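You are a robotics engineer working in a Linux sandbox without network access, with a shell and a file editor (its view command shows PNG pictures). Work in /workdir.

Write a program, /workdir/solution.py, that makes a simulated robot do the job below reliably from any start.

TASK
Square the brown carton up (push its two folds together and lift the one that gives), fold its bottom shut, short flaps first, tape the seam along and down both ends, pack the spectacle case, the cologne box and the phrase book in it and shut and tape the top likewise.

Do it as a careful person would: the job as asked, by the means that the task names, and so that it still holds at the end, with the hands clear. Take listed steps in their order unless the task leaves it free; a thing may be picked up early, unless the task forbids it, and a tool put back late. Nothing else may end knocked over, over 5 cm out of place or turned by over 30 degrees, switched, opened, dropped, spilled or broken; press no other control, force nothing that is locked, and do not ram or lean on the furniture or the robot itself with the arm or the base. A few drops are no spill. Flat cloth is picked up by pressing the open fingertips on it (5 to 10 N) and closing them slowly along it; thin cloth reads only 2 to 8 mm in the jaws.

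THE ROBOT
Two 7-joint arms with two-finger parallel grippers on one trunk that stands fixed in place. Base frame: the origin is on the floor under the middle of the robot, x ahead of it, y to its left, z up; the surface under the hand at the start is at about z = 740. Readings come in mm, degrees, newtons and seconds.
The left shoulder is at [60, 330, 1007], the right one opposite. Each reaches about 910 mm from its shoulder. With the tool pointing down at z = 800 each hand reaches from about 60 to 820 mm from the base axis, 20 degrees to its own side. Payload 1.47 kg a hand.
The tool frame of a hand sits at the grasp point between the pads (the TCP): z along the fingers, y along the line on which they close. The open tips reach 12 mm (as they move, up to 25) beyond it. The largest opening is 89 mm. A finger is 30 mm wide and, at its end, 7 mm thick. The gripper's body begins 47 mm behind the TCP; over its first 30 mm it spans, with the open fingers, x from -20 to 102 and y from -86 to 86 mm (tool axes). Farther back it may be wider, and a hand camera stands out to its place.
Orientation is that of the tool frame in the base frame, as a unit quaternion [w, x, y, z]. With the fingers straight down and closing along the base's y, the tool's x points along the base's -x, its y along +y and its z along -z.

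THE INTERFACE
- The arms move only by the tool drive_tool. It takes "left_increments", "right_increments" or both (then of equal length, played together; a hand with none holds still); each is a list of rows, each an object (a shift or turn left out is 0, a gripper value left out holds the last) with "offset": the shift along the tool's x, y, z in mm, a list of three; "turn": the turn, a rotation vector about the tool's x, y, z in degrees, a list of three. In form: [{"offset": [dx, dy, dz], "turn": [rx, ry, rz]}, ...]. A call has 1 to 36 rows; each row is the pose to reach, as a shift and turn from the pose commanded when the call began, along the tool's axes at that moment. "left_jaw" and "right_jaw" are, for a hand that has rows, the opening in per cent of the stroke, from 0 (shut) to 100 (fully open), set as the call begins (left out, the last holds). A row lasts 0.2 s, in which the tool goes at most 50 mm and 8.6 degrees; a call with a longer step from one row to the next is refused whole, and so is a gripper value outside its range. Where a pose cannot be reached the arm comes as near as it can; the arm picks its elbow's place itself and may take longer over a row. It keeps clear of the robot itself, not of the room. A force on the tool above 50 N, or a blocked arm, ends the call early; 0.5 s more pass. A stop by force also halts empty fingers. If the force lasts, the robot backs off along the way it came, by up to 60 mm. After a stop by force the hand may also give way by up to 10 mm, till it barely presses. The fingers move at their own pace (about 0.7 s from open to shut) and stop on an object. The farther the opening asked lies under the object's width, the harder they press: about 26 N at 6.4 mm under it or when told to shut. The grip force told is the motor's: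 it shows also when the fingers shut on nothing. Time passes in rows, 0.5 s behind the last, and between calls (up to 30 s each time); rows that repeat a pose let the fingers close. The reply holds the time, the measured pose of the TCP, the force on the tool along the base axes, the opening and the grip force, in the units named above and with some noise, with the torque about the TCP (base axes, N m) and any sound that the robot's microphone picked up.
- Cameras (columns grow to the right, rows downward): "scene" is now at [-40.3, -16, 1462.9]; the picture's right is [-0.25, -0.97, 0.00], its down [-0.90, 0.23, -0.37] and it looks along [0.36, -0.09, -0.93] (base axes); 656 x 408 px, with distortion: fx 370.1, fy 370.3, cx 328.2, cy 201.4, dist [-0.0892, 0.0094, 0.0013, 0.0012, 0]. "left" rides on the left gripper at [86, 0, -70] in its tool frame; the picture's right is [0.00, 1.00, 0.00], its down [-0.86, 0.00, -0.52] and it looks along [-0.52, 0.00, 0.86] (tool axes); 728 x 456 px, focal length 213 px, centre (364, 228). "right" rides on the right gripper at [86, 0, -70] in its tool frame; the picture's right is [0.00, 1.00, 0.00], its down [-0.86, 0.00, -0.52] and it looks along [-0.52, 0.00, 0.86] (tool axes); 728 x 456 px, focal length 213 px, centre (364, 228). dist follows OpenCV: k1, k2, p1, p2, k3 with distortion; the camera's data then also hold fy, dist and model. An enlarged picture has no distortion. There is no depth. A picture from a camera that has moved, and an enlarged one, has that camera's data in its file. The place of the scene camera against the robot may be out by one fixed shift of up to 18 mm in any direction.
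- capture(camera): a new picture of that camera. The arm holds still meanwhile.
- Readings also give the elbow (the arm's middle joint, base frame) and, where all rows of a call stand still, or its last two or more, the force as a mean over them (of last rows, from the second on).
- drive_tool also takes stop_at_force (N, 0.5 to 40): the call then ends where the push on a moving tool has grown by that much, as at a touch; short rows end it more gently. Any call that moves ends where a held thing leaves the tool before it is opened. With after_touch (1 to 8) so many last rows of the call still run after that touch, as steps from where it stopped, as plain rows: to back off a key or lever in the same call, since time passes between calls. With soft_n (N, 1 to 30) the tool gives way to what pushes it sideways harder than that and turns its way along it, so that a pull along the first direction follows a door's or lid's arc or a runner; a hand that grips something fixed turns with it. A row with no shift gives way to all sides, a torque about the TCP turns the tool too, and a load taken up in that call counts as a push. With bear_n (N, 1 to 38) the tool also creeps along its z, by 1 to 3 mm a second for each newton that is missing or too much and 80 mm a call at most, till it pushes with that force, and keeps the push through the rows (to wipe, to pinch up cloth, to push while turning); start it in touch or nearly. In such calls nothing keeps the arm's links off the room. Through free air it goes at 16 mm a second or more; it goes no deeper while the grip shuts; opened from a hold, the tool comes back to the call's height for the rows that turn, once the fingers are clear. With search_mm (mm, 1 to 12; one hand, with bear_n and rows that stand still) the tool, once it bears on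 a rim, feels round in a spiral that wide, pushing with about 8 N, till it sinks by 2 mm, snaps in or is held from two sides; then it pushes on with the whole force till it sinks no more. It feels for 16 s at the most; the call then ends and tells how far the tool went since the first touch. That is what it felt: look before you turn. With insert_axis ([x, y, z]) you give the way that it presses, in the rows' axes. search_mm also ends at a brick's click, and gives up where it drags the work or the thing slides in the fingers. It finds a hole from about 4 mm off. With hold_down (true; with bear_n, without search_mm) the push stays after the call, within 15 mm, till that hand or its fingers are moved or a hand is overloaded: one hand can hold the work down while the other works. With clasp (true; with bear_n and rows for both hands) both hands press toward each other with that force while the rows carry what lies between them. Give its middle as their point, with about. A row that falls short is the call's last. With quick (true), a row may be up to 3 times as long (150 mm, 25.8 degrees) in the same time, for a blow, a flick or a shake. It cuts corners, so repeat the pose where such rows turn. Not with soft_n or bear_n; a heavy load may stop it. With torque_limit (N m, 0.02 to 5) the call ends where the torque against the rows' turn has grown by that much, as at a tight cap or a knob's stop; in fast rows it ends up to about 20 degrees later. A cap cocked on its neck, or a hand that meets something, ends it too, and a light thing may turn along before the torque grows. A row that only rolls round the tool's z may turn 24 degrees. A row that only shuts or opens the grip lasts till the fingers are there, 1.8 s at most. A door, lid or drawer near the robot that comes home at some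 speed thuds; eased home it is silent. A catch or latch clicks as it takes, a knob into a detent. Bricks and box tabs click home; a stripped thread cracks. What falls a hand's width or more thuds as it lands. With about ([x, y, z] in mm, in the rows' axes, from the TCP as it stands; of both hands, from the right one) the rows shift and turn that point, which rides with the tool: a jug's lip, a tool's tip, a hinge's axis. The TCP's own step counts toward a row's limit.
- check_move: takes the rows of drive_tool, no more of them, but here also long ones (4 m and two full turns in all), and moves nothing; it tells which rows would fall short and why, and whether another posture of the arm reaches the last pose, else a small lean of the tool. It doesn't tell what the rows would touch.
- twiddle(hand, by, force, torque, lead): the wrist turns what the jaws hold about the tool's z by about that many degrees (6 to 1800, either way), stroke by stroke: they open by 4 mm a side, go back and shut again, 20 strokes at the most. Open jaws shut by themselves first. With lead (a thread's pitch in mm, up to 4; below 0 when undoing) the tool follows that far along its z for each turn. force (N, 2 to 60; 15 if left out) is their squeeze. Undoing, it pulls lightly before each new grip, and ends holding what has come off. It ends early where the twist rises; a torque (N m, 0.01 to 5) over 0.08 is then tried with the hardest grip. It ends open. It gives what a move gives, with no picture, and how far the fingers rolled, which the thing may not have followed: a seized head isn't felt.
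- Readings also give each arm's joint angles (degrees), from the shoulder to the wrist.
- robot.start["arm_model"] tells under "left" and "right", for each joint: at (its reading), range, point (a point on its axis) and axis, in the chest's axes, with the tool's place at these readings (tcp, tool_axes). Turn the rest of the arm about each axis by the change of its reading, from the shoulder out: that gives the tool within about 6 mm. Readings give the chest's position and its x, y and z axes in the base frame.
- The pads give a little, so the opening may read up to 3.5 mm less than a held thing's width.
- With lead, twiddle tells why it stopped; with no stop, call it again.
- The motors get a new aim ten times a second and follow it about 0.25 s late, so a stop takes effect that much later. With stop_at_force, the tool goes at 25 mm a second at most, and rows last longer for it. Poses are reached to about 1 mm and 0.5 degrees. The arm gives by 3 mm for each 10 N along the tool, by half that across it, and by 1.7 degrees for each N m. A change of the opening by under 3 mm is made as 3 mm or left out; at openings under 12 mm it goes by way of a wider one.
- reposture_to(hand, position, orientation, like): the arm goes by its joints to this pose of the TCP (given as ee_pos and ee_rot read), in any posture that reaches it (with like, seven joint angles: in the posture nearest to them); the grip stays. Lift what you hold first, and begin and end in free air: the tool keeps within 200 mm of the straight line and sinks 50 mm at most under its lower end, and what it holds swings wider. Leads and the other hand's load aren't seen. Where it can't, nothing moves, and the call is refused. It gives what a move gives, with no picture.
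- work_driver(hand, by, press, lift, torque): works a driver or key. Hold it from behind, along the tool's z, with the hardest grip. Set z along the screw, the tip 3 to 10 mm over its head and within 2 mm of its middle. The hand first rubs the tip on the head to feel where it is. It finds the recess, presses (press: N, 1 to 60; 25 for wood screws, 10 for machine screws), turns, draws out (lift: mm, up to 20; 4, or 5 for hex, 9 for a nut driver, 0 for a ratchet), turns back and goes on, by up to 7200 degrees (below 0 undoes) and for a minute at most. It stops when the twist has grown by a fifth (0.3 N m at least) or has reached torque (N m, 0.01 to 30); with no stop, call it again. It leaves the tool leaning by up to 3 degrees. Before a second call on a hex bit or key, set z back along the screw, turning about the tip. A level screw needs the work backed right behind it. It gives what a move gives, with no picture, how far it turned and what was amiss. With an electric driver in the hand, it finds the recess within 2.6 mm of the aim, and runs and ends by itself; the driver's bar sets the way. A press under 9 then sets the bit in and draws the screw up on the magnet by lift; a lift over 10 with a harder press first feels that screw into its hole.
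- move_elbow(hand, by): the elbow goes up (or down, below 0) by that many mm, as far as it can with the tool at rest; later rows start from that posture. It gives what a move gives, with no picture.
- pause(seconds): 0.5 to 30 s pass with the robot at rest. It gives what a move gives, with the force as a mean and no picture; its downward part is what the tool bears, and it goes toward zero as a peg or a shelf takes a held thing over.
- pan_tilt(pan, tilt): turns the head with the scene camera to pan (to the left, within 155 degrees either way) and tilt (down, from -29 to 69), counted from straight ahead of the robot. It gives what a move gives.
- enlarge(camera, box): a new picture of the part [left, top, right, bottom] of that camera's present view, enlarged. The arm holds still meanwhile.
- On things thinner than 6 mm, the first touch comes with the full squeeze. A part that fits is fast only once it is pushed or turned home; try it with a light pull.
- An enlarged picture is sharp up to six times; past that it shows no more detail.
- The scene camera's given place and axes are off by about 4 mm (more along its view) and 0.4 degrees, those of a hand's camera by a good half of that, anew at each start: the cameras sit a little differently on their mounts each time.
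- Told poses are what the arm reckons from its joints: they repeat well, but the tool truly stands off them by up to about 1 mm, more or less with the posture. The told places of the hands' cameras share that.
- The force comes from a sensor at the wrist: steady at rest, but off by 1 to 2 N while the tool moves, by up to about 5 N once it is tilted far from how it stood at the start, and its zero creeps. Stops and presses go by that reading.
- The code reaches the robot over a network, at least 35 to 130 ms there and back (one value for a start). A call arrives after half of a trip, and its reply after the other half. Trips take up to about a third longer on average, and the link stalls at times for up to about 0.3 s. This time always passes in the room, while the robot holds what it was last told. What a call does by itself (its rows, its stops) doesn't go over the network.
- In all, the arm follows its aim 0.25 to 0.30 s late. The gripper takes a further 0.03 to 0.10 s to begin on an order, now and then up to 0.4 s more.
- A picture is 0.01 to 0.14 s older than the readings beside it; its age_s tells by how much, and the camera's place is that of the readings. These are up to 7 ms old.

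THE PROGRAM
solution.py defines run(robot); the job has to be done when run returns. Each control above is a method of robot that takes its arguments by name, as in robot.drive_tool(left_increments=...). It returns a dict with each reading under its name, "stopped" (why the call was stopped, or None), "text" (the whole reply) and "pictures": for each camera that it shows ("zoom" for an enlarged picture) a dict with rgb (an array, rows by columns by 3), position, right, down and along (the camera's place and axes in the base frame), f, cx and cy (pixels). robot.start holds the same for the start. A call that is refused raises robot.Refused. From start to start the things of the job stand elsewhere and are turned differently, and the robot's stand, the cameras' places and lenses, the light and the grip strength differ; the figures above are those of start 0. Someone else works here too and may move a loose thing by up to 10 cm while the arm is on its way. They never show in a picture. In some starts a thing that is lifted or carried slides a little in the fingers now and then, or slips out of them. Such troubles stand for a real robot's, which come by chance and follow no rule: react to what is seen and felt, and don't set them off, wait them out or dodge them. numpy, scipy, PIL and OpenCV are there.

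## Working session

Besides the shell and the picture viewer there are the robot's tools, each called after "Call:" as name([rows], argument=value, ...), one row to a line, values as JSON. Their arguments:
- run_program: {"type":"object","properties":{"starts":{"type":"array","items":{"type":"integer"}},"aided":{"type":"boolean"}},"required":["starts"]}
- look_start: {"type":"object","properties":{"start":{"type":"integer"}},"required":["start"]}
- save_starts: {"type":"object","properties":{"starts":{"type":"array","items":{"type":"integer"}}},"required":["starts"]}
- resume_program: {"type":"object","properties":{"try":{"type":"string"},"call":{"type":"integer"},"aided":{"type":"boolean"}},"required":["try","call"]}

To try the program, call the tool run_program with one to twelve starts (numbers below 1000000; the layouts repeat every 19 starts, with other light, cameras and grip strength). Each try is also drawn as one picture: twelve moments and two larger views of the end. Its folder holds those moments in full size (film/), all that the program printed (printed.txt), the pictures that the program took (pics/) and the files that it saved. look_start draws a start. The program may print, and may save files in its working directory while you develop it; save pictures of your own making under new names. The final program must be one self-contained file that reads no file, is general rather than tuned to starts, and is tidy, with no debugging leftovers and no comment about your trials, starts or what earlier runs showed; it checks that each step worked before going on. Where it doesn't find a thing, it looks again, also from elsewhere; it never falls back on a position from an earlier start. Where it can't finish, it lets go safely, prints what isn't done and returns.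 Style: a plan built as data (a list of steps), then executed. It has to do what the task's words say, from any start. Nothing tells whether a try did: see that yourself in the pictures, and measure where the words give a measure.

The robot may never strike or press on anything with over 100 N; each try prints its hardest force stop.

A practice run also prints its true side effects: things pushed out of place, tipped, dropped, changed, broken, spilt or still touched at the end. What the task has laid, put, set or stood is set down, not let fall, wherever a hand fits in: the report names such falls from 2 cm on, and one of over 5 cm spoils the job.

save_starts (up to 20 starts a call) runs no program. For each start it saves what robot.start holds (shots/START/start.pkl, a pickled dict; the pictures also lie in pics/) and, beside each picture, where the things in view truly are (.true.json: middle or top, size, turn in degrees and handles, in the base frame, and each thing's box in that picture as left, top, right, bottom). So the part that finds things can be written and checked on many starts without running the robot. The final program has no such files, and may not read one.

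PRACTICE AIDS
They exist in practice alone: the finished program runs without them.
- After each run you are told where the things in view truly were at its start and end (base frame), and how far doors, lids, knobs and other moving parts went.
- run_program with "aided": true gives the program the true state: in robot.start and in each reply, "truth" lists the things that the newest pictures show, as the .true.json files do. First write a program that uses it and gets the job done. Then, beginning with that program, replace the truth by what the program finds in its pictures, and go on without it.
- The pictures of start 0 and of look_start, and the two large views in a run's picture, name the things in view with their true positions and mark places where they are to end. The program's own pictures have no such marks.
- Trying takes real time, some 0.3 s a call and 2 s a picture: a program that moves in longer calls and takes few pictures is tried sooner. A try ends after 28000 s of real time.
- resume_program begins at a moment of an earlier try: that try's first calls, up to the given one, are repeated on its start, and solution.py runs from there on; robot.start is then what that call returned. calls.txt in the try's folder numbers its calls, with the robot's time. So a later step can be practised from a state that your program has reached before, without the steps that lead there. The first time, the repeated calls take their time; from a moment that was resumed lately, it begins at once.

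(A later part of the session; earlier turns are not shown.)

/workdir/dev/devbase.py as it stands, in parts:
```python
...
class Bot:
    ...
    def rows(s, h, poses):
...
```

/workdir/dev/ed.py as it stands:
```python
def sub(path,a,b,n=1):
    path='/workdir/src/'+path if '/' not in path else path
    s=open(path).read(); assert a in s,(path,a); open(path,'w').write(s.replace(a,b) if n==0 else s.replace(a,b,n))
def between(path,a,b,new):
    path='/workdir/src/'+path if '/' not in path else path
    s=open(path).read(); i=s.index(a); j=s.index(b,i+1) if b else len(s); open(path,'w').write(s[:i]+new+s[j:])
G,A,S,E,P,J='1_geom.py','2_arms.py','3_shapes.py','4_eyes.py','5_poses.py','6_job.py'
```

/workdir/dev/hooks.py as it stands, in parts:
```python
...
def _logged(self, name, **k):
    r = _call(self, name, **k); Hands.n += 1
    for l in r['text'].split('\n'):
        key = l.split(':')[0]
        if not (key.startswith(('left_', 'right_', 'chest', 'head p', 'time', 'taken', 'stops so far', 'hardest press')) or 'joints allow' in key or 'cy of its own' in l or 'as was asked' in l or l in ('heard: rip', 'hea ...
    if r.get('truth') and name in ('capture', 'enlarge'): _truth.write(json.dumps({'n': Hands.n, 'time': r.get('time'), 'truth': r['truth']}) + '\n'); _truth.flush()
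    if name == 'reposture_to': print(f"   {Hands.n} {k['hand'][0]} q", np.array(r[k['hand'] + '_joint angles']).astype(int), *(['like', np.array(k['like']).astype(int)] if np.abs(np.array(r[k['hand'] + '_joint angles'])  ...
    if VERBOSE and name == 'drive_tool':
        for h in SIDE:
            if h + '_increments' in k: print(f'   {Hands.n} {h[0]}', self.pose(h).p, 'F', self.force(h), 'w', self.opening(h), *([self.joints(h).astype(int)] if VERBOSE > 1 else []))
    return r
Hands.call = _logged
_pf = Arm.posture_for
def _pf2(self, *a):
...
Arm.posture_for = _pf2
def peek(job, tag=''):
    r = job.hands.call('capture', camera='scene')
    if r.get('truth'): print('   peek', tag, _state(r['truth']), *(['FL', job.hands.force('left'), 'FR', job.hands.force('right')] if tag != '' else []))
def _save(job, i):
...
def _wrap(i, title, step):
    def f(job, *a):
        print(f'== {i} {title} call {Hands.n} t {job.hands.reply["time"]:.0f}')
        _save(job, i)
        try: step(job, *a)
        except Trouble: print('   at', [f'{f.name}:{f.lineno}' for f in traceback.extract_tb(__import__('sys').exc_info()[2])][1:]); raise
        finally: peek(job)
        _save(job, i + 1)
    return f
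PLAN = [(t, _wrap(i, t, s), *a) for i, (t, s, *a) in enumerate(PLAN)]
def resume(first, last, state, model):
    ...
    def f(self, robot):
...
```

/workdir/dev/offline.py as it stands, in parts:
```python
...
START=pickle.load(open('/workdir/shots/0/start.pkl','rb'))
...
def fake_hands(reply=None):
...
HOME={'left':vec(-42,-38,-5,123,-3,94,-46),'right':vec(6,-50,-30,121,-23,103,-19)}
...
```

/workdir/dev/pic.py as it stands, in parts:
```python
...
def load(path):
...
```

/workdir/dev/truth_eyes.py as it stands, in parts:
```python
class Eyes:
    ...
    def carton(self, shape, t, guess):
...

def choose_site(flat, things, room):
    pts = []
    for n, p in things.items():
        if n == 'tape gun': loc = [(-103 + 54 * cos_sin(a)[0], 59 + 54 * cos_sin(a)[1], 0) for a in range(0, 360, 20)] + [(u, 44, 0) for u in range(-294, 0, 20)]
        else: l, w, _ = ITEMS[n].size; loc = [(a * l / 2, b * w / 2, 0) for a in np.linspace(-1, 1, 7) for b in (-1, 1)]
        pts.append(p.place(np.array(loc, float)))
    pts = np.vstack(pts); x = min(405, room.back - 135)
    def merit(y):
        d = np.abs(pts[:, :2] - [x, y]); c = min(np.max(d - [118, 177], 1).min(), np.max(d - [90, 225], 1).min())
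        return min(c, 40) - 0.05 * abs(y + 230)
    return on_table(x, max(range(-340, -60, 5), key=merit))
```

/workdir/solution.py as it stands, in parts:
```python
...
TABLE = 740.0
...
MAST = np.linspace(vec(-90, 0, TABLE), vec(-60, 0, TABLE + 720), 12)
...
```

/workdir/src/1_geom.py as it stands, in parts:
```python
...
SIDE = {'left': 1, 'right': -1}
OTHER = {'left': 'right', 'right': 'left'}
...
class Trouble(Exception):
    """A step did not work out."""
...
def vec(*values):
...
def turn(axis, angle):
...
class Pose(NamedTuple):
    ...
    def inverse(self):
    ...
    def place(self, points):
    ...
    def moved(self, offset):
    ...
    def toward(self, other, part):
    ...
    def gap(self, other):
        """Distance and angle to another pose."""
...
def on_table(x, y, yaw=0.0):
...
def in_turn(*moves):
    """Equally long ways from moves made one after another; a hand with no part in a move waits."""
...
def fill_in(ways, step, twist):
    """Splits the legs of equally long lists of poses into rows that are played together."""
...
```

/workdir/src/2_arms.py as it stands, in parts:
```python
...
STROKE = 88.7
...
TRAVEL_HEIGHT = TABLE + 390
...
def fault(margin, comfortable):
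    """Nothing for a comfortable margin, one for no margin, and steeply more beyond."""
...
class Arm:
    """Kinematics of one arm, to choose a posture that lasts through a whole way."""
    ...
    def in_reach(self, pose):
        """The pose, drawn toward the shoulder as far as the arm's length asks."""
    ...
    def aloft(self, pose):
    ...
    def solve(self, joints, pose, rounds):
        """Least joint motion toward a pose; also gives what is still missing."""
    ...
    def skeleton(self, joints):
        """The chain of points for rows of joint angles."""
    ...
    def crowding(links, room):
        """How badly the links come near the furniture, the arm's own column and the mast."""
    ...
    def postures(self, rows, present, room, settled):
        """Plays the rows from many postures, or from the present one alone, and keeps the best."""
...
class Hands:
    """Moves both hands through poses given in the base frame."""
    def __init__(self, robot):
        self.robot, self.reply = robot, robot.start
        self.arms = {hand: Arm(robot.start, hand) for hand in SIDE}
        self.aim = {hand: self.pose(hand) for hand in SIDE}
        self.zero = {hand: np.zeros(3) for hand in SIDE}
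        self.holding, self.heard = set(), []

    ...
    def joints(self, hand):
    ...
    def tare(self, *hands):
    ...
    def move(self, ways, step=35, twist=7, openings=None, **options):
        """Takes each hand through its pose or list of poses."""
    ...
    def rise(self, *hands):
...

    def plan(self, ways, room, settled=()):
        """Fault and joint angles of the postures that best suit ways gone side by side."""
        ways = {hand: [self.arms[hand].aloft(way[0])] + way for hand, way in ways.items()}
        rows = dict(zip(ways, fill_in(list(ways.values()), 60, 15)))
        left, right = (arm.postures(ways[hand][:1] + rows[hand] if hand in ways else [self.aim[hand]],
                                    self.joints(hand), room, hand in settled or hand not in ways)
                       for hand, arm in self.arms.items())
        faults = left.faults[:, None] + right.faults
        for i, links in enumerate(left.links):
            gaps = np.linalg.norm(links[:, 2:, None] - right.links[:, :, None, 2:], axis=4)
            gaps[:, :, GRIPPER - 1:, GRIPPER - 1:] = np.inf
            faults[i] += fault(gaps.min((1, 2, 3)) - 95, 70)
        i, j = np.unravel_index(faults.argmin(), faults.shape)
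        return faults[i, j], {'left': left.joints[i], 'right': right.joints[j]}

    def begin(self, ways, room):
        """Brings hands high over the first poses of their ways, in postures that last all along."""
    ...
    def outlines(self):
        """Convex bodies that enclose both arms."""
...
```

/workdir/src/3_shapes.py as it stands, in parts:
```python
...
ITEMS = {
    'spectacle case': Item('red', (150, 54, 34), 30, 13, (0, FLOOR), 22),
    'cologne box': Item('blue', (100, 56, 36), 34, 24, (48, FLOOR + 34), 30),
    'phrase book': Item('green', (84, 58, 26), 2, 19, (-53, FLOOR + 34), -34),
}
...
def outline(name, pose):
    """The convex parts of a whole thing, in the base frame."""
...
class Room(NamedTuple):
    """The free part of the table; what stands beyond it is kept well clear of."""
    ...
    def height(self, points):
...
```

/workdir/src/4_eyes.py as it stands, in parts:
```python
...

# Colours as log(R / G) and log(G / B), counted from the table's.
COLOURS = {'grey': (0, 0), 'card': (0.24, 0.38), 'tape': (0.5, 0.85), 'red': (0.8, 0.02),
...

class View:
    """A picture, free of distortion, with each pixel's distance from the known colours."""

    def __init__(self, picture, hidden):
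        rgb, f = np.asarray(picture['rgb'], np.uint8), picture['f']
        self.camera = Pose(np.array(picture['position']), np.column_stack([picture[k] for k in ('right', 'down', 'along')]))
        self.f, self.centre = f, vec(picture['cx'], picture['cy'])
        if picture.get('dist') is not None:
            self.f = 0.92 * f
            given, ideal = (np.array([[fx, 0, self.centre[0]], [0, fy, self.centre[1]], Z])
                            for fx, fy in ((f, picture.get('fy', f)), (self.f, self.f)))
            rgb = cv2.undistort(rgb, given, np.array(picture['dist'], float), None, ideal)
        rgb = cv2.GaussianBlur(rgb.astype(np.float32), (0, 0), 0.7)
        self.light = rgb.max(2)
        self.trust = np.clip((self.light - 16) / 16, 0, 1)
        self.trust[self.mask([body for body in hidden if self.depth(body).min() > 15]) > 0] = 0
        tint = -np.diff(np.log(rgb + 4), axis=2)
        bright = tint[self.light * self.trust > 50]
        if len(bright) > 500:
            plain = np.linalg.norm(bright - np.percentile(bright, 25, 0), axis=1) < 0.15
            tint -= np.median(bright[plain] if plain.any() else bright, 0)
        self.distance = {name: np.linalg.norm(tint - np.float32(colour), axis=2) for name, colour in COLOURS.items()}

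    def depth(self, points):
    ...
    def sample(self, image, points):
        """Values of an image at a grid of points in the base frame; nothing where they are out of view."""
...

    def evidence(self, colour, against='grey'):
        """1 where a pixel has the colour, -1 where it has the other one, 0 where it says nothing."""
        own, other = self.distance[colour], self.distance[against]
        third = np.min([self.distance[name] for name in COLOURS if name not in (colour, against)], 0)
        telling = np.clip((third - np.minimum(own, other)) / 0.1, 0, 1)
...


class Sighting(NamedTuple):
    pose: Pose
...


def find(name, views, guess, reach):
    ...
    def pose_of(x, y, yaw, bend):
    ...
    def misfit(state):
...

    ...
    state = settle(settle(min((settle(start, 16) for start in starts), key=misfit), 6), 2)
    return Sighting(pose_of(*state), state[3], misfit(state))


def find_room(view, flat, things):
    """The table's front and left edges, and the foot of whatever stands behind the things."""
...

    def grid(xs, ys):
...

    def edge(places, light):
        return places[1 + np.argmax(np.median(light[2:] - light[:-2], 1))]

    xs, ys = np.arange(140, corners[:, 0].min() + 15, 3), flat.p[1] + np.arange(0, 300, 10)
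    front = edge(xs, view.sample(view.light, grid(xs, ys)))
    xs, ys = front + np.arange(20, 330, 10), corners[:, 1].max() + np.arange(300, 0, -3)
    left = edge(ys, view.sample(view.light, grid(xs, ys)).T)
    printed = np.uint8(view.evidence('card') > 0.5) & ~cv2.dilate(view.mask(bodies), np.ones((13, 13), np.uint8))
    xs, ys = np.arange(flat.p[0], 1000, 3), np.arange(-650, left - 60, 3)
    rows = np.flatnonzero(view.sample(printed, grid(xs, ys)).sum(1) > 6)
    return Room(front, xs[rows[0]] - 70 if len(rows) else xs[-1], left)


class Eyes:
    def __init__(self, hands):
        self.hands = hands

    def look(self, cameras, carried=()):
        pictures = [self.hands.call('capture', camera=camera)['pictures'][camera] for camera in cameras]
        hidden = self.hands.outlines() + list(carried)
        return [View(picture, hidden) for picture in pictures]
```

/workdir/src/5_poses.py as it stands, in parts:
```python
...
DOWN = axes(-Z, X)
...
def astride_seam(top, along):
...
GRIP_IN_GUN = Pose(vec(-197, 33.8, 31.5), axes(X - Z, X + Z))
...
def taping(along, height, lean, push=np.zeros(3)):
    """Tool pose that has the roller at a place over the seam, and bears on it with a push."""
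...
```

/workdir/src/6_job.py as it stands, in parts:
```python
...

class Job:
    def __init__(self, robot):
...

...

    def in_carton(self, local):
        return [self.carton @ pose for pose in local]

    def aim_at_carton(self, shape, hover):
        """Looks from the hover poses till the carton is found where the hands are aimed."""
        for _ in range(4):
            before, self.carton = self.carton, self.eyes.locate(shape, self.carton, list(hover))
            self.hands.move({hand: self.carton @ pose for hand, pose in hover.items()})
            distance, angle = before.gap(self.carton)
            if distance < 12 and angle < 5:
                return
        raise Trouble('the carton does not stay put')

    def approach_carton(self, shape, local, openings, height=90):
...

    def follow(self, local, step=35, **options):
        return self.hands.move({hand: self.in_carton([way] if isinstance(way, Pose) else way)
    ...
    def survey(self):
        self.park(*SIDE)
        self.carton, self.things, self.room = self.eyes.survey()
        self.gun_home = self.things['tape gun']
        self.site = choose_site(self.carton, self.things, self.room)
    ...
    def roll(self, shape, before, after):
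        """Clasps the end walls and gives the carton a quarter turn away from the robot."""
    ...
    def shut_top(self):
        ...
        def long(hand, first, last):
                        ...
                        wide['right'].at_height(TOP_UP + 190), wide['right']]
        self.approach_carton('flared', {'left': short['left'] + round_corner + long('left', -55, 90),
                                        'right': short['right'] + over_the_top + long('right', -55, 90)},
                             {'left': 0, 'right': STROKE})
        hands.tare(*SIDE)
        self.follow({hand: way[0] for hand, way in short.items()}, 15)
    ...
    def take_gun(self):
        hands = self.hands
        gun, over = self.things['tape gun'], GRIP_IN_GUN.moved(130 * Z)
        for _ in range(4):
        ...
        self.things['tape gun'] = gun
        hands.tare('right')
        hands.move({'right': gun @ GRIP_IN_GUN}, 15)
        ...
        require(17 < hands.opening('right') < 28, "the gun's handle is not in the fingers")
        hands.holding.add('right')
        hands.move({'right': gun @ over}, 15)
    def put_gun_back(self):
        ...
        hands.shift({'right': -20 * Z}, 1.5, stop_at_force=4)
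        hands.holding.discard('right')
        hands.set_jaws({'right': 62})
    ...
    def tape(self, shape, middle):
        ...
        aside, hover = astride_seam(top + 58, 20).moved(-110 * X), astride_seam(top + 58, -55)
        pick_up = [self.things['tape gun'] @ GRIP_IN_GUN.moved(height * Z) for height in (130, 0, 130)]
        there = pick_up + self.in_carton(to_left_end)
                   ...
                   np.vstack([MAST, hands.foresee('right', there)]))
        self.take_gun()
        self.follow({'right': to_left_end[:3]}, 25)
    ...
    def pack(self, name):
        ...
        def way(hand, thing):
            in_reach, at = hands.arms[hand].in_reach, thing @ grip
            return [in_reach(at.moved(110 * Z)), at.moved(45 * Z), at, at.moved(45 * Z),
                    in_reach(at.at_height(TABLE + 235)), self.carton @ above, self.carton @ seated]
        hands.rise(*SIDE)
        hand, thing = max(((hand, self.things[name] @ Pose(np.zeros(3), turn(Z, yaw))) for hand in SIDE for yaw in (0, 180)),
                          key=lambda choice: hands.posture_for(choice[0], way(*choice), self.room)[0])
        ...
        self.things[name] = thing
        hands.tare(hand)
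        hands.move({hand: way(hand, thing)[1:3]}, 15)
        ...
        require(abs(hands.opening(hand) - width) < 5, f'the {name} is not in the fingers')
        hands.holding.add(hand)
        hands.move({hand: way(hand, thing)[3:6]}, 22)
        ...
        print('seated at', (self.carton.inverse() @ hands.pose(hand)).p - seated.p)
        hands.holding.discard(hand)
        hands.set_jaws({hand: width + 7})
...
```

View /tmp/s.png

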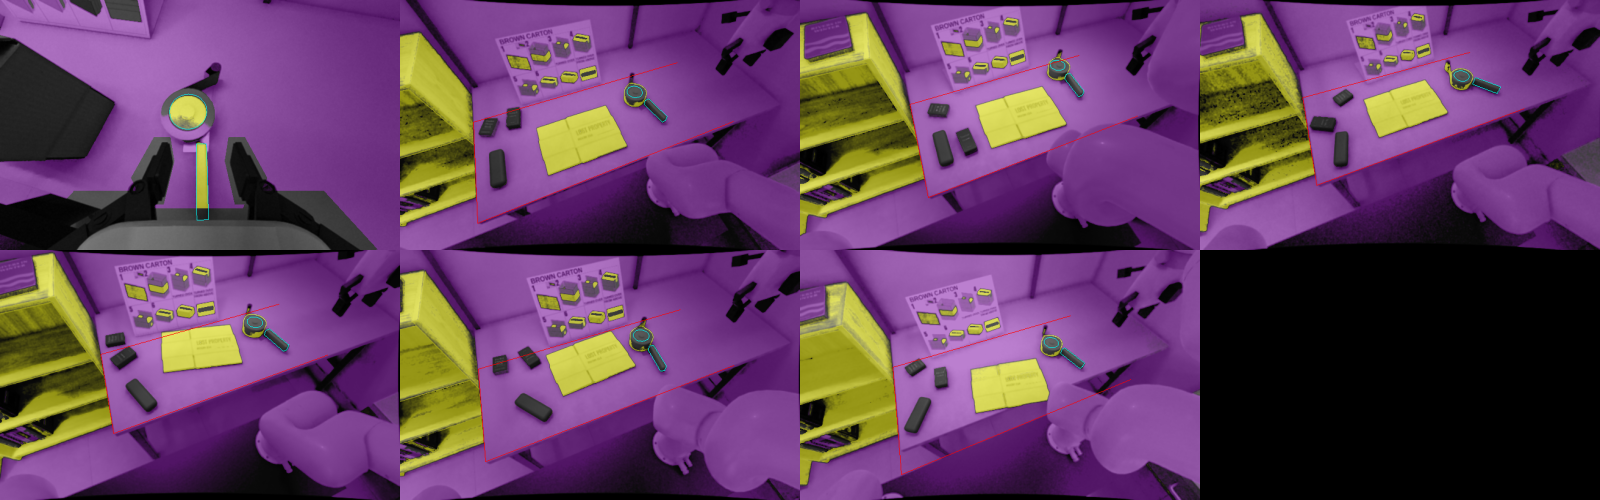

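```bash
cd /workdir/dev && python3 - <<'EOF'
from ed import *
between(E,"# Colours as","class View",'''# Colours as log(R / G) and log(G / B), counted from the table's; glossy things look paler under a sheen.
COLOURS = {'grey': [(0, 0)], 'card': [(0.24, 0.38)], 'tape': [(0.5, 0.85)], 'red': [(0.8, 0.02), (0.45, -0.04)],
           'blue': [(-0.33, -0.42), (-0.15, -0.21)], 'green': [(-0.38, 0.3), (-0.22, 0.16)]}
HEAD_POSES = [(-22, 56), (-22, 68), (0, 54), (-45, 54)]
GOOD_FIT = 0.3


''')
sub(E,"        self.distance = {name: np.linalg.norm(tint - np.float32(colour), axis=2) for name, colour in COLOURS.items()}\n",
'''        self.distance = {name: np.min([cv2.magnitude(tint[..., 0] - a, tint[..., 1] - b) for a, b in shades], 0)
                         for name, shades in COLOURS.items()}
''')
between(E,"    def evidence(self","class Sighting",'''    def evidence(self, colour):
        """1 where a pixel has the colour, -1 where it has another, 0 where it says nothing."""
        other = np.min([distance for name, distance in self.distance.items() if name != colour], 0)
        evidence = np.clip((other - self.distance[colour]) / 0.2, -1, 1) * self.trust
        if colour == 'card':
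            # Tape and packed things lie within the carton's outline.
            evidence[(evidence < 0) & (other < self.distance['grey'])] = 0
        return evidence


''')
between(E,"    def edge(places","    printed =",'''    def edge(places, light):
        """Going outward, the first steep fall in brightness."""
        profile = np.median(light, 1)
        fall = profile[:-2] - profile[2:]
        return places[1 + np.argmax(fall >= 0.6 * fall.max())]

    xs, ys = np.arange(corners[:, 0].min() + 15, 120, -3), flat.p[1] + np.arange(0, 300, 10)
    front = edge(xs, view.sample(view.light, grid(xs, ys)))
    xs, ys = front + np.arange(20, 330, 10), corners[:, 1].max() + np.arange(0, 300, 3)
    left = edge(ys, view.sample(view.light, grid(xs, ys)).T)
''')
between(E,"class Eyes:","",'''class Eyes:
    def __init__(self, hands):
        self.hands = hands
        self.carried = []

    def look(self, cameras):
        pictures = [self.hands.call('capture', camera=camera)['pictures'][camera] for camera in cameras]
        hidden = self.hands.outlines()
        if self.hands.holding.get('right') == 'tape gun':
            hidden += outline('tape gun', self.hands.pose('right') @ GRIP_IN_GUN.inverse())
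        return [View(picture, hidden) for picture in pictures]

    def spot(self, name, guess, cameras):
        """The exact pose from the hands' cameras, or None."""
        sighting = find(name, self.look(cameras), guess, 140)
        return sighting.pose if sighting.misfit < GOOD_FIT else None

    def search(self, guesses, reach):
        """Rough poses from the head, which is turned till each thing has been seen; also the first view."""
        found, views = {}, []
        for pan, tilt in HEAD_POSES:
            self.hands.call('pan_tilt', pan=pan, tilt=tilt)
            views += self.look(['scene'])
            for name in guesses.keys() - found.keys():
                sighting = find(name, views[-1:], guesses[name], reach)
                if sighting.misfit < GOOD_FIT:
                    found[name] = sighting.pose
            if len(found) == len(guesses):
                return found, views[0]
        raise Trouble('not seen: ' + ', '.join(guesses.keys() - found.keys()))
''')
sub(E,"        self.carried = []\n","")
sub(A,"self.holding, self.heard = set(), []","self.holding, self.heard = {}, []")
between(J,"class Job:","    def in_carton",'''def choose_site(flat, things, room):
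    """Where to work on the carton: in easy reach of both arms, and with room round it and on the way there."""
    others = np.vstack([np.linspace(part, np.roll(part, shift, 0), 5).reshape(-1, 3)
                        for name, pose in things.items() for part in outline(name, pose) for shift in (2, 4)])

    def room_round(pose, half_x, half_y):
        return np.max(np.abs(pose.inverse().place(others))[:, :2] - (half_x, half_y), 1).min()

    def site_fault(site):
        x, y, _ = site.p
        way = [flat.toward(site, part) for part in (0.25, 0.5, 0.75, 1)]
        return (fault(min(room_round(pose, 118, 175) for pose in way), 45) + fault(room_round(site, 40, 215), 45)
                + fault(room.back - x - 118, 45) + fault(x - room.front - 45, 45)
                + ((x - 380) / 70) ** 4 + ((y + 250) / 150) ** 4 + 0.02 * ((y + 250) / 100) ** 2)

    return min((on_table(x, y) for x in range(330, 441, 10) for y in range(-400, -79, 10)), key=site_fault)


class Job:
    def __init__(self, robot):
        self.hands = Hands(robot)
        self.eyes = Eyes(self.hands)
        self.room = Room(200.0, 550.0, 120.0)
        self.things = {}
        self.carton = self.site = self.gun_home = None

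    # -- helpers

    def enter(self, ways, openings):
        """Brings hands to the first poses of their ways, by way of the travel height."""
        self.hands.begin(ways, self.room)
        self.hands.move({hand: way[0] for hand, way in ways.items()}, 45, openings=openings)

    def park(self, *which):
        self.hands.rise(*SIDE)
        for hand in which:
            rest = Pose(vec(230, 540 * SIDE[hand], TRAVEL_HEIGHT), DOWN)
            if self.hands.aim[hand].gap(rest)[0] > 10:
                self.enter({hand: [rest]}, {})

    def home_in(self, name, guess, hover):
        """Keeps hands at hover(pose) till their cameras find the thing where they are aimed."""
        for _ in range(5):
            seen = self.eyes.spot(name, guess, list(hover(guess)))
            pose = seen or self.eyes.search({name: guess}, 250)[0][name]
            self.hands.move(hover(pose))
            distance, angle = guess.gap(pose)
            if seen and distance < 15 and angle < 6:
                return pose
            guess = pose
        raise Trouble(f'no steady sight of the {name}')

''')
between(J,"    def aim_at_carton","    def follow(",'''    def aim_at_carton(self, shape, hover):
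        self.carton = self.home_in(shape, self.carton, lambda carton: {hand: carton @ hover[hand] for hand in hover})

    def approach_carton(self, shape, local, openings, height=90):
        """Takes the hands over the first of their poses in the carton's frame, and looks."""
        hover = {hand: way[0].moved(height * Z) for hand, way in local.items()}
        self.enter({hand: self.in_carton([hover[hand]] + way) for hand, way in local.items()}, openings)
        self.aim_at_carton(shape, hover)

''')
sub(J,"        self.carton, self.things, self.room = self.eyes.survey()\n",'''        self.things, view = self.eyes.search(dict.fromkeys(['flat', 'tape gun', *ITEMS], on_table(450, -200)), 750)
        self.carton = self.things.pop('flat')
        self.room = find_room(view, self.carton, self.things)
''')
sub(J,'''        self.approach_carton('flared', {'left': short['left'] + round_corner + long('left', -55, 90),
                                        'right': short['right'] + over_the_top + long('right', -55, 90)},
                             {'left': 0, 'right': STROKE})
''','''        self.approach_carton('flared', in_turn(short, {'left': round_corner + long('left', -55, 56)},
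                                               {'right': over_the_top[:2]}, {'left': long('left', 56, 90)},
                                               {'right': over_the_top[2:] + long('right', -55, 90)}),
                             {'left': 0, 'right': STROKE})
''')
between(J,"        gun, over = self.things","        hands.tare('right')",'''        over = GRIP_IN_GUN.moved(130 * Z)
        gun = self.things['tape gun'] = self.home_in('tape gun', self.things['tape gun'], lambda gun: {'right': gun @ over})
''')
sub(J,"hands.holding.add('right')","hands.holding['right'] = 'tape gun'")
sub(J,"hands.holding.discard('right')","del hands.holding['right']")
sub(J,"hands.holding.add(hand)","hands.holding[hand] = name")
sub(J,"hands.holding.discard(hand)","del hands.holding[hand]")
between(J,"        pick_up = [","        self.take_gun()",'''        pick_up = [self.carton.inverse() @ self.things['tape gun'] @ GRIP_IN_GUN.moved(height * Z) for height in (130, 0, 130)]
        ways = in_turn({'right': pick_up[:1], 'left': [aside]}, {'right': pick_up[1:] + to_left_end[:3]},
                       {'left': [hover, astride_seam(top, -55)]},
                       {'right': [to_left_end[3], taping(wall, seam, 0), taping(end - 30, seam, 0)]},
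                       {'left': [hover, aside]}, {'right': [taping(20, seam, 33), taping(-80, seam, 55)]},
                       {'left': [astride_seam(top + 50, 62), astride_seam(top, 62)]},
                       {'right': [taping(-wall, seam, 55), taping(-wall, low, 55)] + off_right_end},
                       {'left': [aside]}, {'right': pick_up[:2]})
        self.enter({hand: self.in_carton(way) for hand, way in ways.items()}, {'right': 62, 'left': STROKE})
''')
sub(J,"            return [in_reach(at.moved(110 * Z)),","            return [in_reach(at.moved(110 * Z - 45 * at.R[:, 0])),")
between(J,"        hand, thing = max(","        hands.tare(hand)",'''        hand, thing = min(((hand, self.things[name] @ Pose(np.zeros(3), turn(Z, yaw))) for hand in SIDE for yaw in (0, 180)),
                          key=lambda choice: hands.fault_of(choice[0], way(*choice), self.room))
        self.park(OTHER[hand])
        self.enter({hand: way(hand, thing)}, {hand: width + 18})
        thing = self.things[name] = self.home_in(name, thing, lambda thing: {hand: way(hand, thing)[0]})
''')
sub(A,"    def plan(self, ways",'''    def fault_of(self, hand, way, room):
        """How badly a way suits an arm that has the room to itself."""
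        arm = self.arms[hand]
        way = [arm.aloft(way[0])] + way
        return arm.postures(way[:1] + fill_in([way], 60, 15)[0], self.joints(hand), room, False).faults[0]

    def plan(self, ways''')
sub(E,"    return Sighting(pose_of(*state), state[3], misfit(state))","""    if name in ITEMS:
        state[2] = guess.yaw + (state[2] - guess.yaw + 90) % 180 - 90
    return Sighting(pose_of(*state), state[3], misfit(state))""")
H='/workdir/dev/hooks.py'
between(H,"_pf = Arm.posture_for","def peek",'''_plan = Hands.plan
def _plan2(self, *a):
    r = _plan(self, *a); Arm.last = r[0]; return r
Hands.plan = _plan2
_look = Eyes.look; _find = find; _T = {}; _looks = open('looks.jsonl', 'w'); _caps = dict.fromkeys(('left', 'right', 'scene'), 0)
def _look2(self, cams):
    _T.clear(); v = _look(self, cams); Eyes.last = {'shots': [[c, _caps[c]] for c in cams], 'holding': self.hands.holding, 'n': Hands.n, 'reply': {k: v for k, v in self.hands.reply.items() if k.endswith(('angles', 'width', 'ee_pos', 'ee_rot'))}}; return v
Eyes.look = _look2
def _true(name, pose):
    t = _T; g = lambda n: np.array(t[n]['centre'])
    if name in ITEMS or name == 'tape gun':
        n = 'red tape gun' if name == 'tape gun' else name
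        if n not in t: return None
        return (g(n) - pose.place(vec(-141.5, 50.2, 0) if name == 'tape gun' else 0 * Y))[:2], (t[n]['yaw'] - pose.yaw + 45) % 90 - 45
    if 'brown carton' not in t: return None
    dy = t['brown carton']['yaw'] + 90 - pose.yaw
    if name == 'flat': return (g('brown carton') - pose.place(70 * Y))[:2], dy
    for a, b in (('left wall', 'right wall'), ('brown carton', 'back wall')):
        if a in t and b in t: return ((g(a) + g(b)) / 2 - pose.p)[:2], dy
def find(name, views, guess, reach):
    s = _find(name, views, guess, reach); e = _true(name, s.pose); cams = ''.join(c[0] for c, _ in Eyes.last['shots'])
    print(f'   see {name} [{cams}] at', s.pose.p[:2], f'{s.pose.yaw:.1f} bend {s.bend:.0f} misfit {s.misfit:.2f} moved {guess.gap(s.pose)[0]:.0f}', *(['err', -e[0], f'{-e[1]:.1f}'] if e else []))
    _looks.write(json.dumps({**Eyes.last, 'shape': name, 'guess': [*guess.p[:2], guess.yaw], 'reach': reach, 'true': e and [*(s.pose.p[:2] + e[0]), s.pose.yaw + e[1]]}) + '\\n'); _looks.flush()
    return s
''')
sub(H,"f'merit {Arm.last:.0f}'","f'fault {Arm.last:.2f}'")
sub(H,"    for l in r['text']","    if name == 'capture': _caps[k['camera']] += 1; _T.update({t['name'].replace('brown carton ', ''): t for t in r.get('truth') or []})\n    for l in r['text']")
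sub(H,"        _save(job, i + 1)\n","        _save(job, i + 1)\n        if i == 0: print('   site', job.site.p[:2], 'room', np.array(job.room))\n")
EOF
cd ..; python3 dev/survey_test.py runs/043*; python3 /tmp/t3.py | tr '\n' ' '
cat > dev/dry.py <<'EOF'
"""kinematic dry run of the whole job: dry(flat, things, room, site) -> faults per step"""
exec(open('/workdir/dev/offline.py').read())
def peek(*a): pass
class DryHands(Hands):
    def __init__(s):
        super().__init__(FakeRobot); s.reply=dict(START); s.log=[]
        for h in SIDE: set_joints(s,h,HOME[h])
    def plan(s,*a):
        r=super().plan(*a); s.last=r[0]; return r
    def call(s,name,**k):
        if name=='reposture_to': set_joints(s,k['hand'],k['like']); s.log.append(s.last)
        return {'stopped':None}
    def play(s,rows,openings=None,**o):
        for h,ps in rows.items():
            q=s.joints(h)[None]
            for p in ps[2::3]+ps[-1:]: q,m=s.arms[h].solve(q,p,3)
            set_joints(s,h,q[0]); s.aim[h]=ps[-1]
    def press(s,*a,**k): pass
    def pose(s,h): return s.aim[h] if hasattr(s,'aim') and not getattr(s,'raw',0) else Hands.pose(s,h)
_sj=set_joints
def set_joints(h,hand,q): h.raw=1; _sj(h,hand,q); h.raw=0
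class DryEyes:
    def spot(s,n,g,c): return g
def dry(flat,things,room,site=None,steps=range(1,15)):
    global require,print
    job=Job(FakeRobot); job.hands=DryHands(); job.eyes=DryEyes(); job.carton,job.things,job.room=flat,dict(things),room
    job.gun_home=things['tape gun']; job.site=site or choose_site(flat,things,room); out=[]
    import builtins; require=lambda *a:None; print=lambda *a:None
    for i in steps:
        t,f,*a=PLAN[i]; job.hands.log=[]; f(job,*a); out.append(round(float(max(job.hands.log or [0])),2))
    print=builtins.print
    return job.site.p[:2],out
def layout(k):
    T={t['name']:t for c in('scene','left','right') for t in json.load(open(f'/workdir/shots/{k}/pics/000_{c}.true.json'))['things']}
    st=pickle.load(open(f'/workdir/shots/{k}/start.pkl','rb')); h=fake_hands(st); V=[View(st['pictures'][c],h.outlines()) for c in('scene','left','right')]
    def thing(n):
        t=T.get({'flat':'brown carton','tape gun':'red tape gun'}.get(n,n))
        if t is None: return min((find(n,[v],on_table(450,-200),900) for v in V),key=lambda s:s.misfit).pose
        if n=='flat': return on_table(*t['centre'][:2],t['yaw']+90)@Pose(-70*Y,np.eye(3))
        if n=='tape gun': return on_table(*t['centre'][:2],t['yaw'])@Pose(vec(141.5,-50.2,0),np.eye(3))
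        return on_table(*t['centre'][:2],t['yaw']+(90 if t['size'][0]<t['size'][1] else 0))
    flat=thing('flat'); things={n:thing(n) for n in['tape gun',*ITEMS]}
    return flat,things,find_room(V[0],flat,things)
EOF
cat > /tmp/t.py <<'EOF'
exec(open('/workdir/dev/dry.py').read())
flat,things,room=layout(0); print(np.array(room))
for x in map(int,sys.argv[1:]):
  for y in(-340,-280,-220,-160):
    t0=time.time(); s=on_table(x,y); print(*dry(s,things,Room(250,x+200,330),s,[2,3,4,5,6,7,8,12,13]),'%.0f s'%(time.time()-t0),flush=True)
EOF
(python3 /tmp/t.py 350 375 > /tmp/a.txt &  python3 /tmp/t.py 400 425 > /tmp/b.txt; wait); cat /tmp/a.txt /tmp/b.txt
```

```text
20 flat [10  2] -0 0.02 | tape [9 1] 1 0.03 | spec [11  4] 2 0.07 | colo [20  5] 1 0.02 | phra [12  5] 0 0.02 [211 662 330] 664 1.2 s
21 flat [-11   5] -1 0.02 | tape [-8  9] 2 0.05 | spec [-8  5] 1 0.04 | colo [-7  7] -2 0.02 | phra [-10   6] -1 0.02 [242 694 131] 682 1.4 s
22 flat [ 0 -5] 1 0.02 | tape [ 6 -8] 1 0.02 | spec [0 0] 2 0.05 | colo [4 0] 1 0.02 | phra [-2  0] 1 0.02 [161 675 275] 651 1.3 s
25 flat [-1 -1] -0 0.02 | tape [-1  0] 0 0.03 | spec [-2 -2] 0 0.07 | colo [1 1] 1 0.02 | phra [-8 -2] 1 0.02 [297 760 173] None 1.4 s
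30 flat [ 11 -13] 0 0.02 | tape gun | spec [ 9 -4] 0 0.03 | colo [18 -4] 4 0.02 | phra [11 -5] -1 0.06 [308 702 169] None 1.3 s
32 flat [0 0] 1 0.02 | tape [ 0 -3] 1 0.02 | spec [-3  5] -1 0.03 | colo [6 6] -1 0.02 | phra [0 7] 1 0.02 [247 664 283] 668 1.1 s
0 [] 1 [] 2 [] 3 ['r phra [-13 -12] 0.08'] 4 [] 5 ['l colo [0 0] 0.37'] 6 ['r phra [-16  -2] 0.02'] 7 [] 8 [] 9 [] 10 [] 11 [] 12 ['r phra [-16 -14] 0.05'] 13 [] 14 ['r phra [ -5 -11] 0.05'] 15 ['r spec [1 1] 0.16'] 16 ['l spec [ 224 -765] 0.05'] 17 [] 18 [] [204.7 662.6 226.8]
[ 350. -340.] [0.18, 0.21, 0.17, 14.89, 0.23, 0.32, 0.08, 0.24, 1.9] 12 s
[ 350. -280.] [0.18, 0.48, 0.16, 21.67, 0.31, 0.49, 0.07, 0.28, 1.58] 11 s
[ 350. -220.] [0.17, 1.38, 0.15, 1.08, 0.79, 0.81, 0.09, 0.32, 1.24] 11 s
[ 350. -160.] [0.18, 1.75, 0.23, 1.04, 0.99, 1.17, 0.24, 0.43, 3.01] 12 s
[ 375. -340.] [0.18, 0.21, 0.18, 109.15, 0.49, 0.34, 0.08, 0.24, 1.81] 11 s
[ 375. -280.] [0.17, 0.38, 0.16, 17.59, 0.19, 0.38, 0.08, 0.27, 1.45] 11 s
[ 375. -220.] [0.17, 0.79, 0.15, 1.02, 0.58, 0.61, 0.1, 0.29, 1.16] 11 s
[ 375. -160.] [0.16, 1.57, 0.22, 1.03, 1.31, 1.49, 0.23, 0.39, 1.72] 11 s
[204.7 662.6 226.8]
[ 400. -340.] [0.18, 0.24, 0.15, 15.33, 162.85, 0.45, 0.07, 0.24, 3.74] 11 s
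[ 400. -280.] [0.17, 0.28, 0.16, 11.33, 0.21, 0.39, 0.07, 0.27, 1.33] 11 s
[ 400. -220.] [0.17, 0.57, 0.15, 1.21, 0.33, 0.49, 0.1, 0.27, 0.98] 11 s
[ 400. -160.] [0.16, 0.97, 0.16, 3.71, 0.62, 0.79, 0.09, 0.33, 1.12] 11 s
[ 425. -340.] [0.18, 0.23, 0.15, 23.16, 0.81, 0.35, 0.07, 0.24, 13.47] 11 s
[ 425. -280.] [0.17, 0.3, 0.16, 42.39, 44.06, 0.36, 0.07, 0.25, 1.2] 10 s
[ 425. -220.] [0.17, 0.37, 0.16, 2.08, 0.26, 0.41, 0.11, 0.26, 0.95] 10 s
[ 425. -160.] [0.16, 0.55, 0.16, 108.16, 0.35, 0.54, 0.09, 0.29, 0.89] 10 s
```

```bash
cd /workdir; cat >> dev/dry.py <<'EOF'
def explain(hands,ways,room,q):
    ways={h:[hands.arms[h].aloft(w[0])]+w for h,w in ways.items()}; rows=dict(zip(ways,fill_in(list(ways.values()),60,15))); L={}
    import builtins
    for h in ways:
        a=hands.arms[h]; j=np.array(q[h])[None]; J=[];M=[]
        for p in ways[h][:1]+rows[h]: j,m=a.solve(j,p,4); J.append(j[0]); M.append(m[0])
        J=np.array(J); lim=np.minimum(J-a.limits[:,0],a.limits[:,1]-J); S=L[h]=a.skeleton(J); arm=S[:,ELBOW:GRIPPER+2]; rc=(arm[...,2]-50-room.height(arm)); bc=S[:,WRIST]-S[:,0]; bc[:,2]=bc[:,2].clip(0); bc=np.linalg.norm(bc,axis=1)-140
        mast=np.linalg.norm(arm[...,None,:]-MAST,axis=3).min((1,2))-95; sw=a.skeleton(np.linspace(hands.joints(h),q[h],11)[1:-1]); hd=sw[:,WRIST:]
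        builtins.print('    ',h[0],np.array(q[h]).astype(int),f'n{len(J)} lim {lim.min():.0f} j{lim.min(0).argmin()+1}@{lim.min(1).argmin()} short {max(M):.1f}@{np.argmax(M)} room {rc.min():.0f}@{rc.min(1).argmin()} col {bc.min():.0f}@{bc.argmin()} mast {mast.min():.0f} swing {(hd[...,2]-np.maximum(room.height(hd),TABLE+240)).min():.0f} {a.crowding(sw[None],room)[0]:.1f}')
    if len(L)==2:
        g=np.linalg.norm(L['left'][:,2:,None]-L['right'][:,None,2:],axis=3); g[:,GRIPPER-1:,GRIPPER-1:]=999; t,i,k=np.unravel_index(g.argmin(),g.shape); builtins.print(f'     pair {g.min():.0f}@{t} L{i+2} R{k+2}')
EXPLAIN=99
_p=DryHands.plan
def _p2(s,ways,room,settled=()):
    r=_p(s,ways,room,settled)
    if r[0]>EXPLAIN and not settled:
        import builtins; builtins.print('   fault %.2f'%r[0]); explain(s,ways,room,r[1])
    return r
DryHands.plan=_p2
EOF
cat > /tmp/t.py <<'EOF'
exec(open('/workdir/dev/dry.py').read())
flat,things,room=layout(0); EXPLAIN=.55
for x,y in((400,-280),(400,-340),(375,-220),(400,-160)):
    s=on_table(x,y); print(*dry(s,things,Room(250,x+200,330),s,[3,4,5,6,12,13]),flush=True)
d='runs/043_start22'; v=View(load(sorted(glob.glob(d+'/pics/*scene.png'))[1]),[]); xs=np.arange(290,120,-5.); ys=-227+np.arange(0,300,10)
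print(np.median(v.sample(v.light,np.stack(np.broadcast_arrays(xs[:,None],ys,TABLE),2)),1).astype(int))
EOF
python3 /tmp/t.py
```

```text
   fault 11.33
     r [-28 -42  -9 144  17  36 -33] n65 lim 13 j4@9 short 6.9@11 room 9@64 col 60@9 mast 157 swing -13 0.0
     l [-19 -19  84 117 -13   9  38] n65 lim 36 j3@27 short 0.0@43 room 143@28 col 253@55 mast 53 swing 174 0.0
     pair 125@32 L12 R15
   fault 10.32
     r [-26 -42 -10 144  15  36 -32] n63 lim 2 j7@62 short 7.7@11 room 9@62 col 58@9 mast 91 swing -1 0.0
     l [-21 -26  85 117  11   9  19] n63 lim 33 j3@27 short 0.0@4 room 74@29 col 250@41 mast 34 swing 101 0.0
     pair 125@31 L12 R15
[ 400. -280.] [0.2, 0.16, 11.33, 0.21, 0.3, 10.32]
   fault 1.08
     l [145 -41 -70 119 -91  43   9] n16 lim 5 j1@14 short 0.0@10 room 50@6 col 254@5 mast 220 swing 159 0.0
     r [  40  -78  -58  126  -14   72 -113] n16 lim 31 j2@6 short 0.0@11 room 50@6 col 158@8 mast 439 swing 152 0.0
     pair 373@10 L12 R16
   fault 15.36
     r [ 123   42 -168  142   42   45  -51] n65 lim 0 j3@4 short 22.8@45 room 9@7 col 55@64 mast 101 swing 126 0.0
     l [116  14 -48 102 -38  18  58] n65 lim 53 j1@18 short 0.0@44 room 143@44 col 331@6 mast 41 swing 141 0.0
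     pair 86@25 L11 R3
   fault 162.86
     l [ 17  -7  37 124 -24   5 -26] n16 lim 36 j2@15 short 0.5@9 room 50@15 col 269@1 mast 179 swing 134 0.0
     r [-174  -79   45  118   96  177  165] n16 lim 0 j1@12 short 120.8@15 room 55@15 col 187@7 mast 420 swing -120 0.0
     pair 78@7 L16 R3
   fault 2.92
     r [-12 -45 -22 145  -2  35 -19] n63 lim 12 j4@5 short 2.9@44 room 9@62 col 55@5 mast 210 swing 111 0.0
     l [-47 -21 112 103 -17  14  43] n63 lim 33 j3@31 short 0.0@26 room 74@27 col 308@54 mast 18 swing 201 0.0
     pair 120@28 L10 R15
[ 400. -340.] [1.08, 0.18, 15.36, 162.86, 0.34, 2.92]
   fault 1.05
     r [ 34 -74 -44 140 -60  61  22] n67 lim 19 j4@62 short 0.3@63 room 9@7 col 91@62 mast 231 swing 130 0.0
     l [ 10 -24  55 130 -10   9  36] n67 lim 38 j4@56 short 0.0@45 room 143@29 col 187@56 mast 59 swing 145 0.0
     pair 125@33 L12 R15
   fault 0.56
     l [124 -58 -51 137 -89  50   4] n16 lim 27 j2@15 short 0.0@9 room 50@15 col 155@6 mast 209 swing 183 0.0
     r [ 44 -94 -46 147 -25  66 -88] n16 lim 12 j4@7 short 0.0@8 room 50@15 col 57@7 mast 395 swing 198 0.0
     pair 373@13 L12 R16
   fault 1.16
     r [ -5 -48 -27 144 -11  35 -12] n65 lim 12 j4@62 short 0.2@10 room 9@64 col 55@62 mast 214 swing 165 0.0
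     l [  2 -31  64 130  15   9  15] n65 lim 38 j4@42 short 0.0@3 room 74@30 col 185@42 mast 48 swing 151 0.0
     pair 125@32 L12 R15
[ 375. -220.] [0.48, 0.15, 1.05, 0.56, 0.34, 1.16]
   fault 0.65
     l [114 -72 -49 144 -86  53  -7] n16 lim 20 j5@6 short 0.0@9 room 50@6 col 117@4 mast 254 swing 156 0.0
     r [ 56 -96 -46 149 -36  62 -75] n16 lim 10 j2@3 short 0.0@9 room 50@6 col 45@8 mast 406 swing 135 0.0
     pair 373@8 L12 R16
   fault 3.71
     r [ -9 -46 -24 145  -6  35 -15] n67 lim 12 j4@5 short 0.4@25 room 9@66 col 55@8 mast 159 swing 156 0.0
     l [ 39 -24  22 138 -32   9  45] n67 lim 30 j4@56 short 0.0@2 room 143@29 col 150@56 mast 53 swing 148 0.0
     pair 77@26 L16 R4
   fault 0.62
     l [116 -69 -49 142 -87  52  -5] n16 lim 24 j2@15 short 0.0@9 room 50@15 col 127@5 mast 254 swing 178 0.0
     r [ 57 -96 -45 150 -37  60 -73] n16 lim 10 j4@7 short 0.0@8 room 50@15 col 44@7 mast 409 swing 165 0.0
     pair 373@7 L12 R16
   fault 1.12
     r [ 31 -71 -44 140 -57  57  20] n67 lim 17 j4@62 short 0.5@64 room 9@7 col 84@62 mast 214 swing 148 0.0
     l [  82   -5    1  112  122  -35 -107] n67 lim 31 j4@43 short 0.0@3 room 74@29 col 149@55 mast 64 swing 179 0.0
     pair 125@33 L12 R15
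[ 400. -160.] [0.65, 0.16, 3.71, 0.62, 0.35, 1.12]
[136 135 133 132 133 148 153 155 119  66  65  70  72  73  74  76  77  78  78  79  79  79  79  79  79  77  55  45  45  44  43  43  41  41]
```

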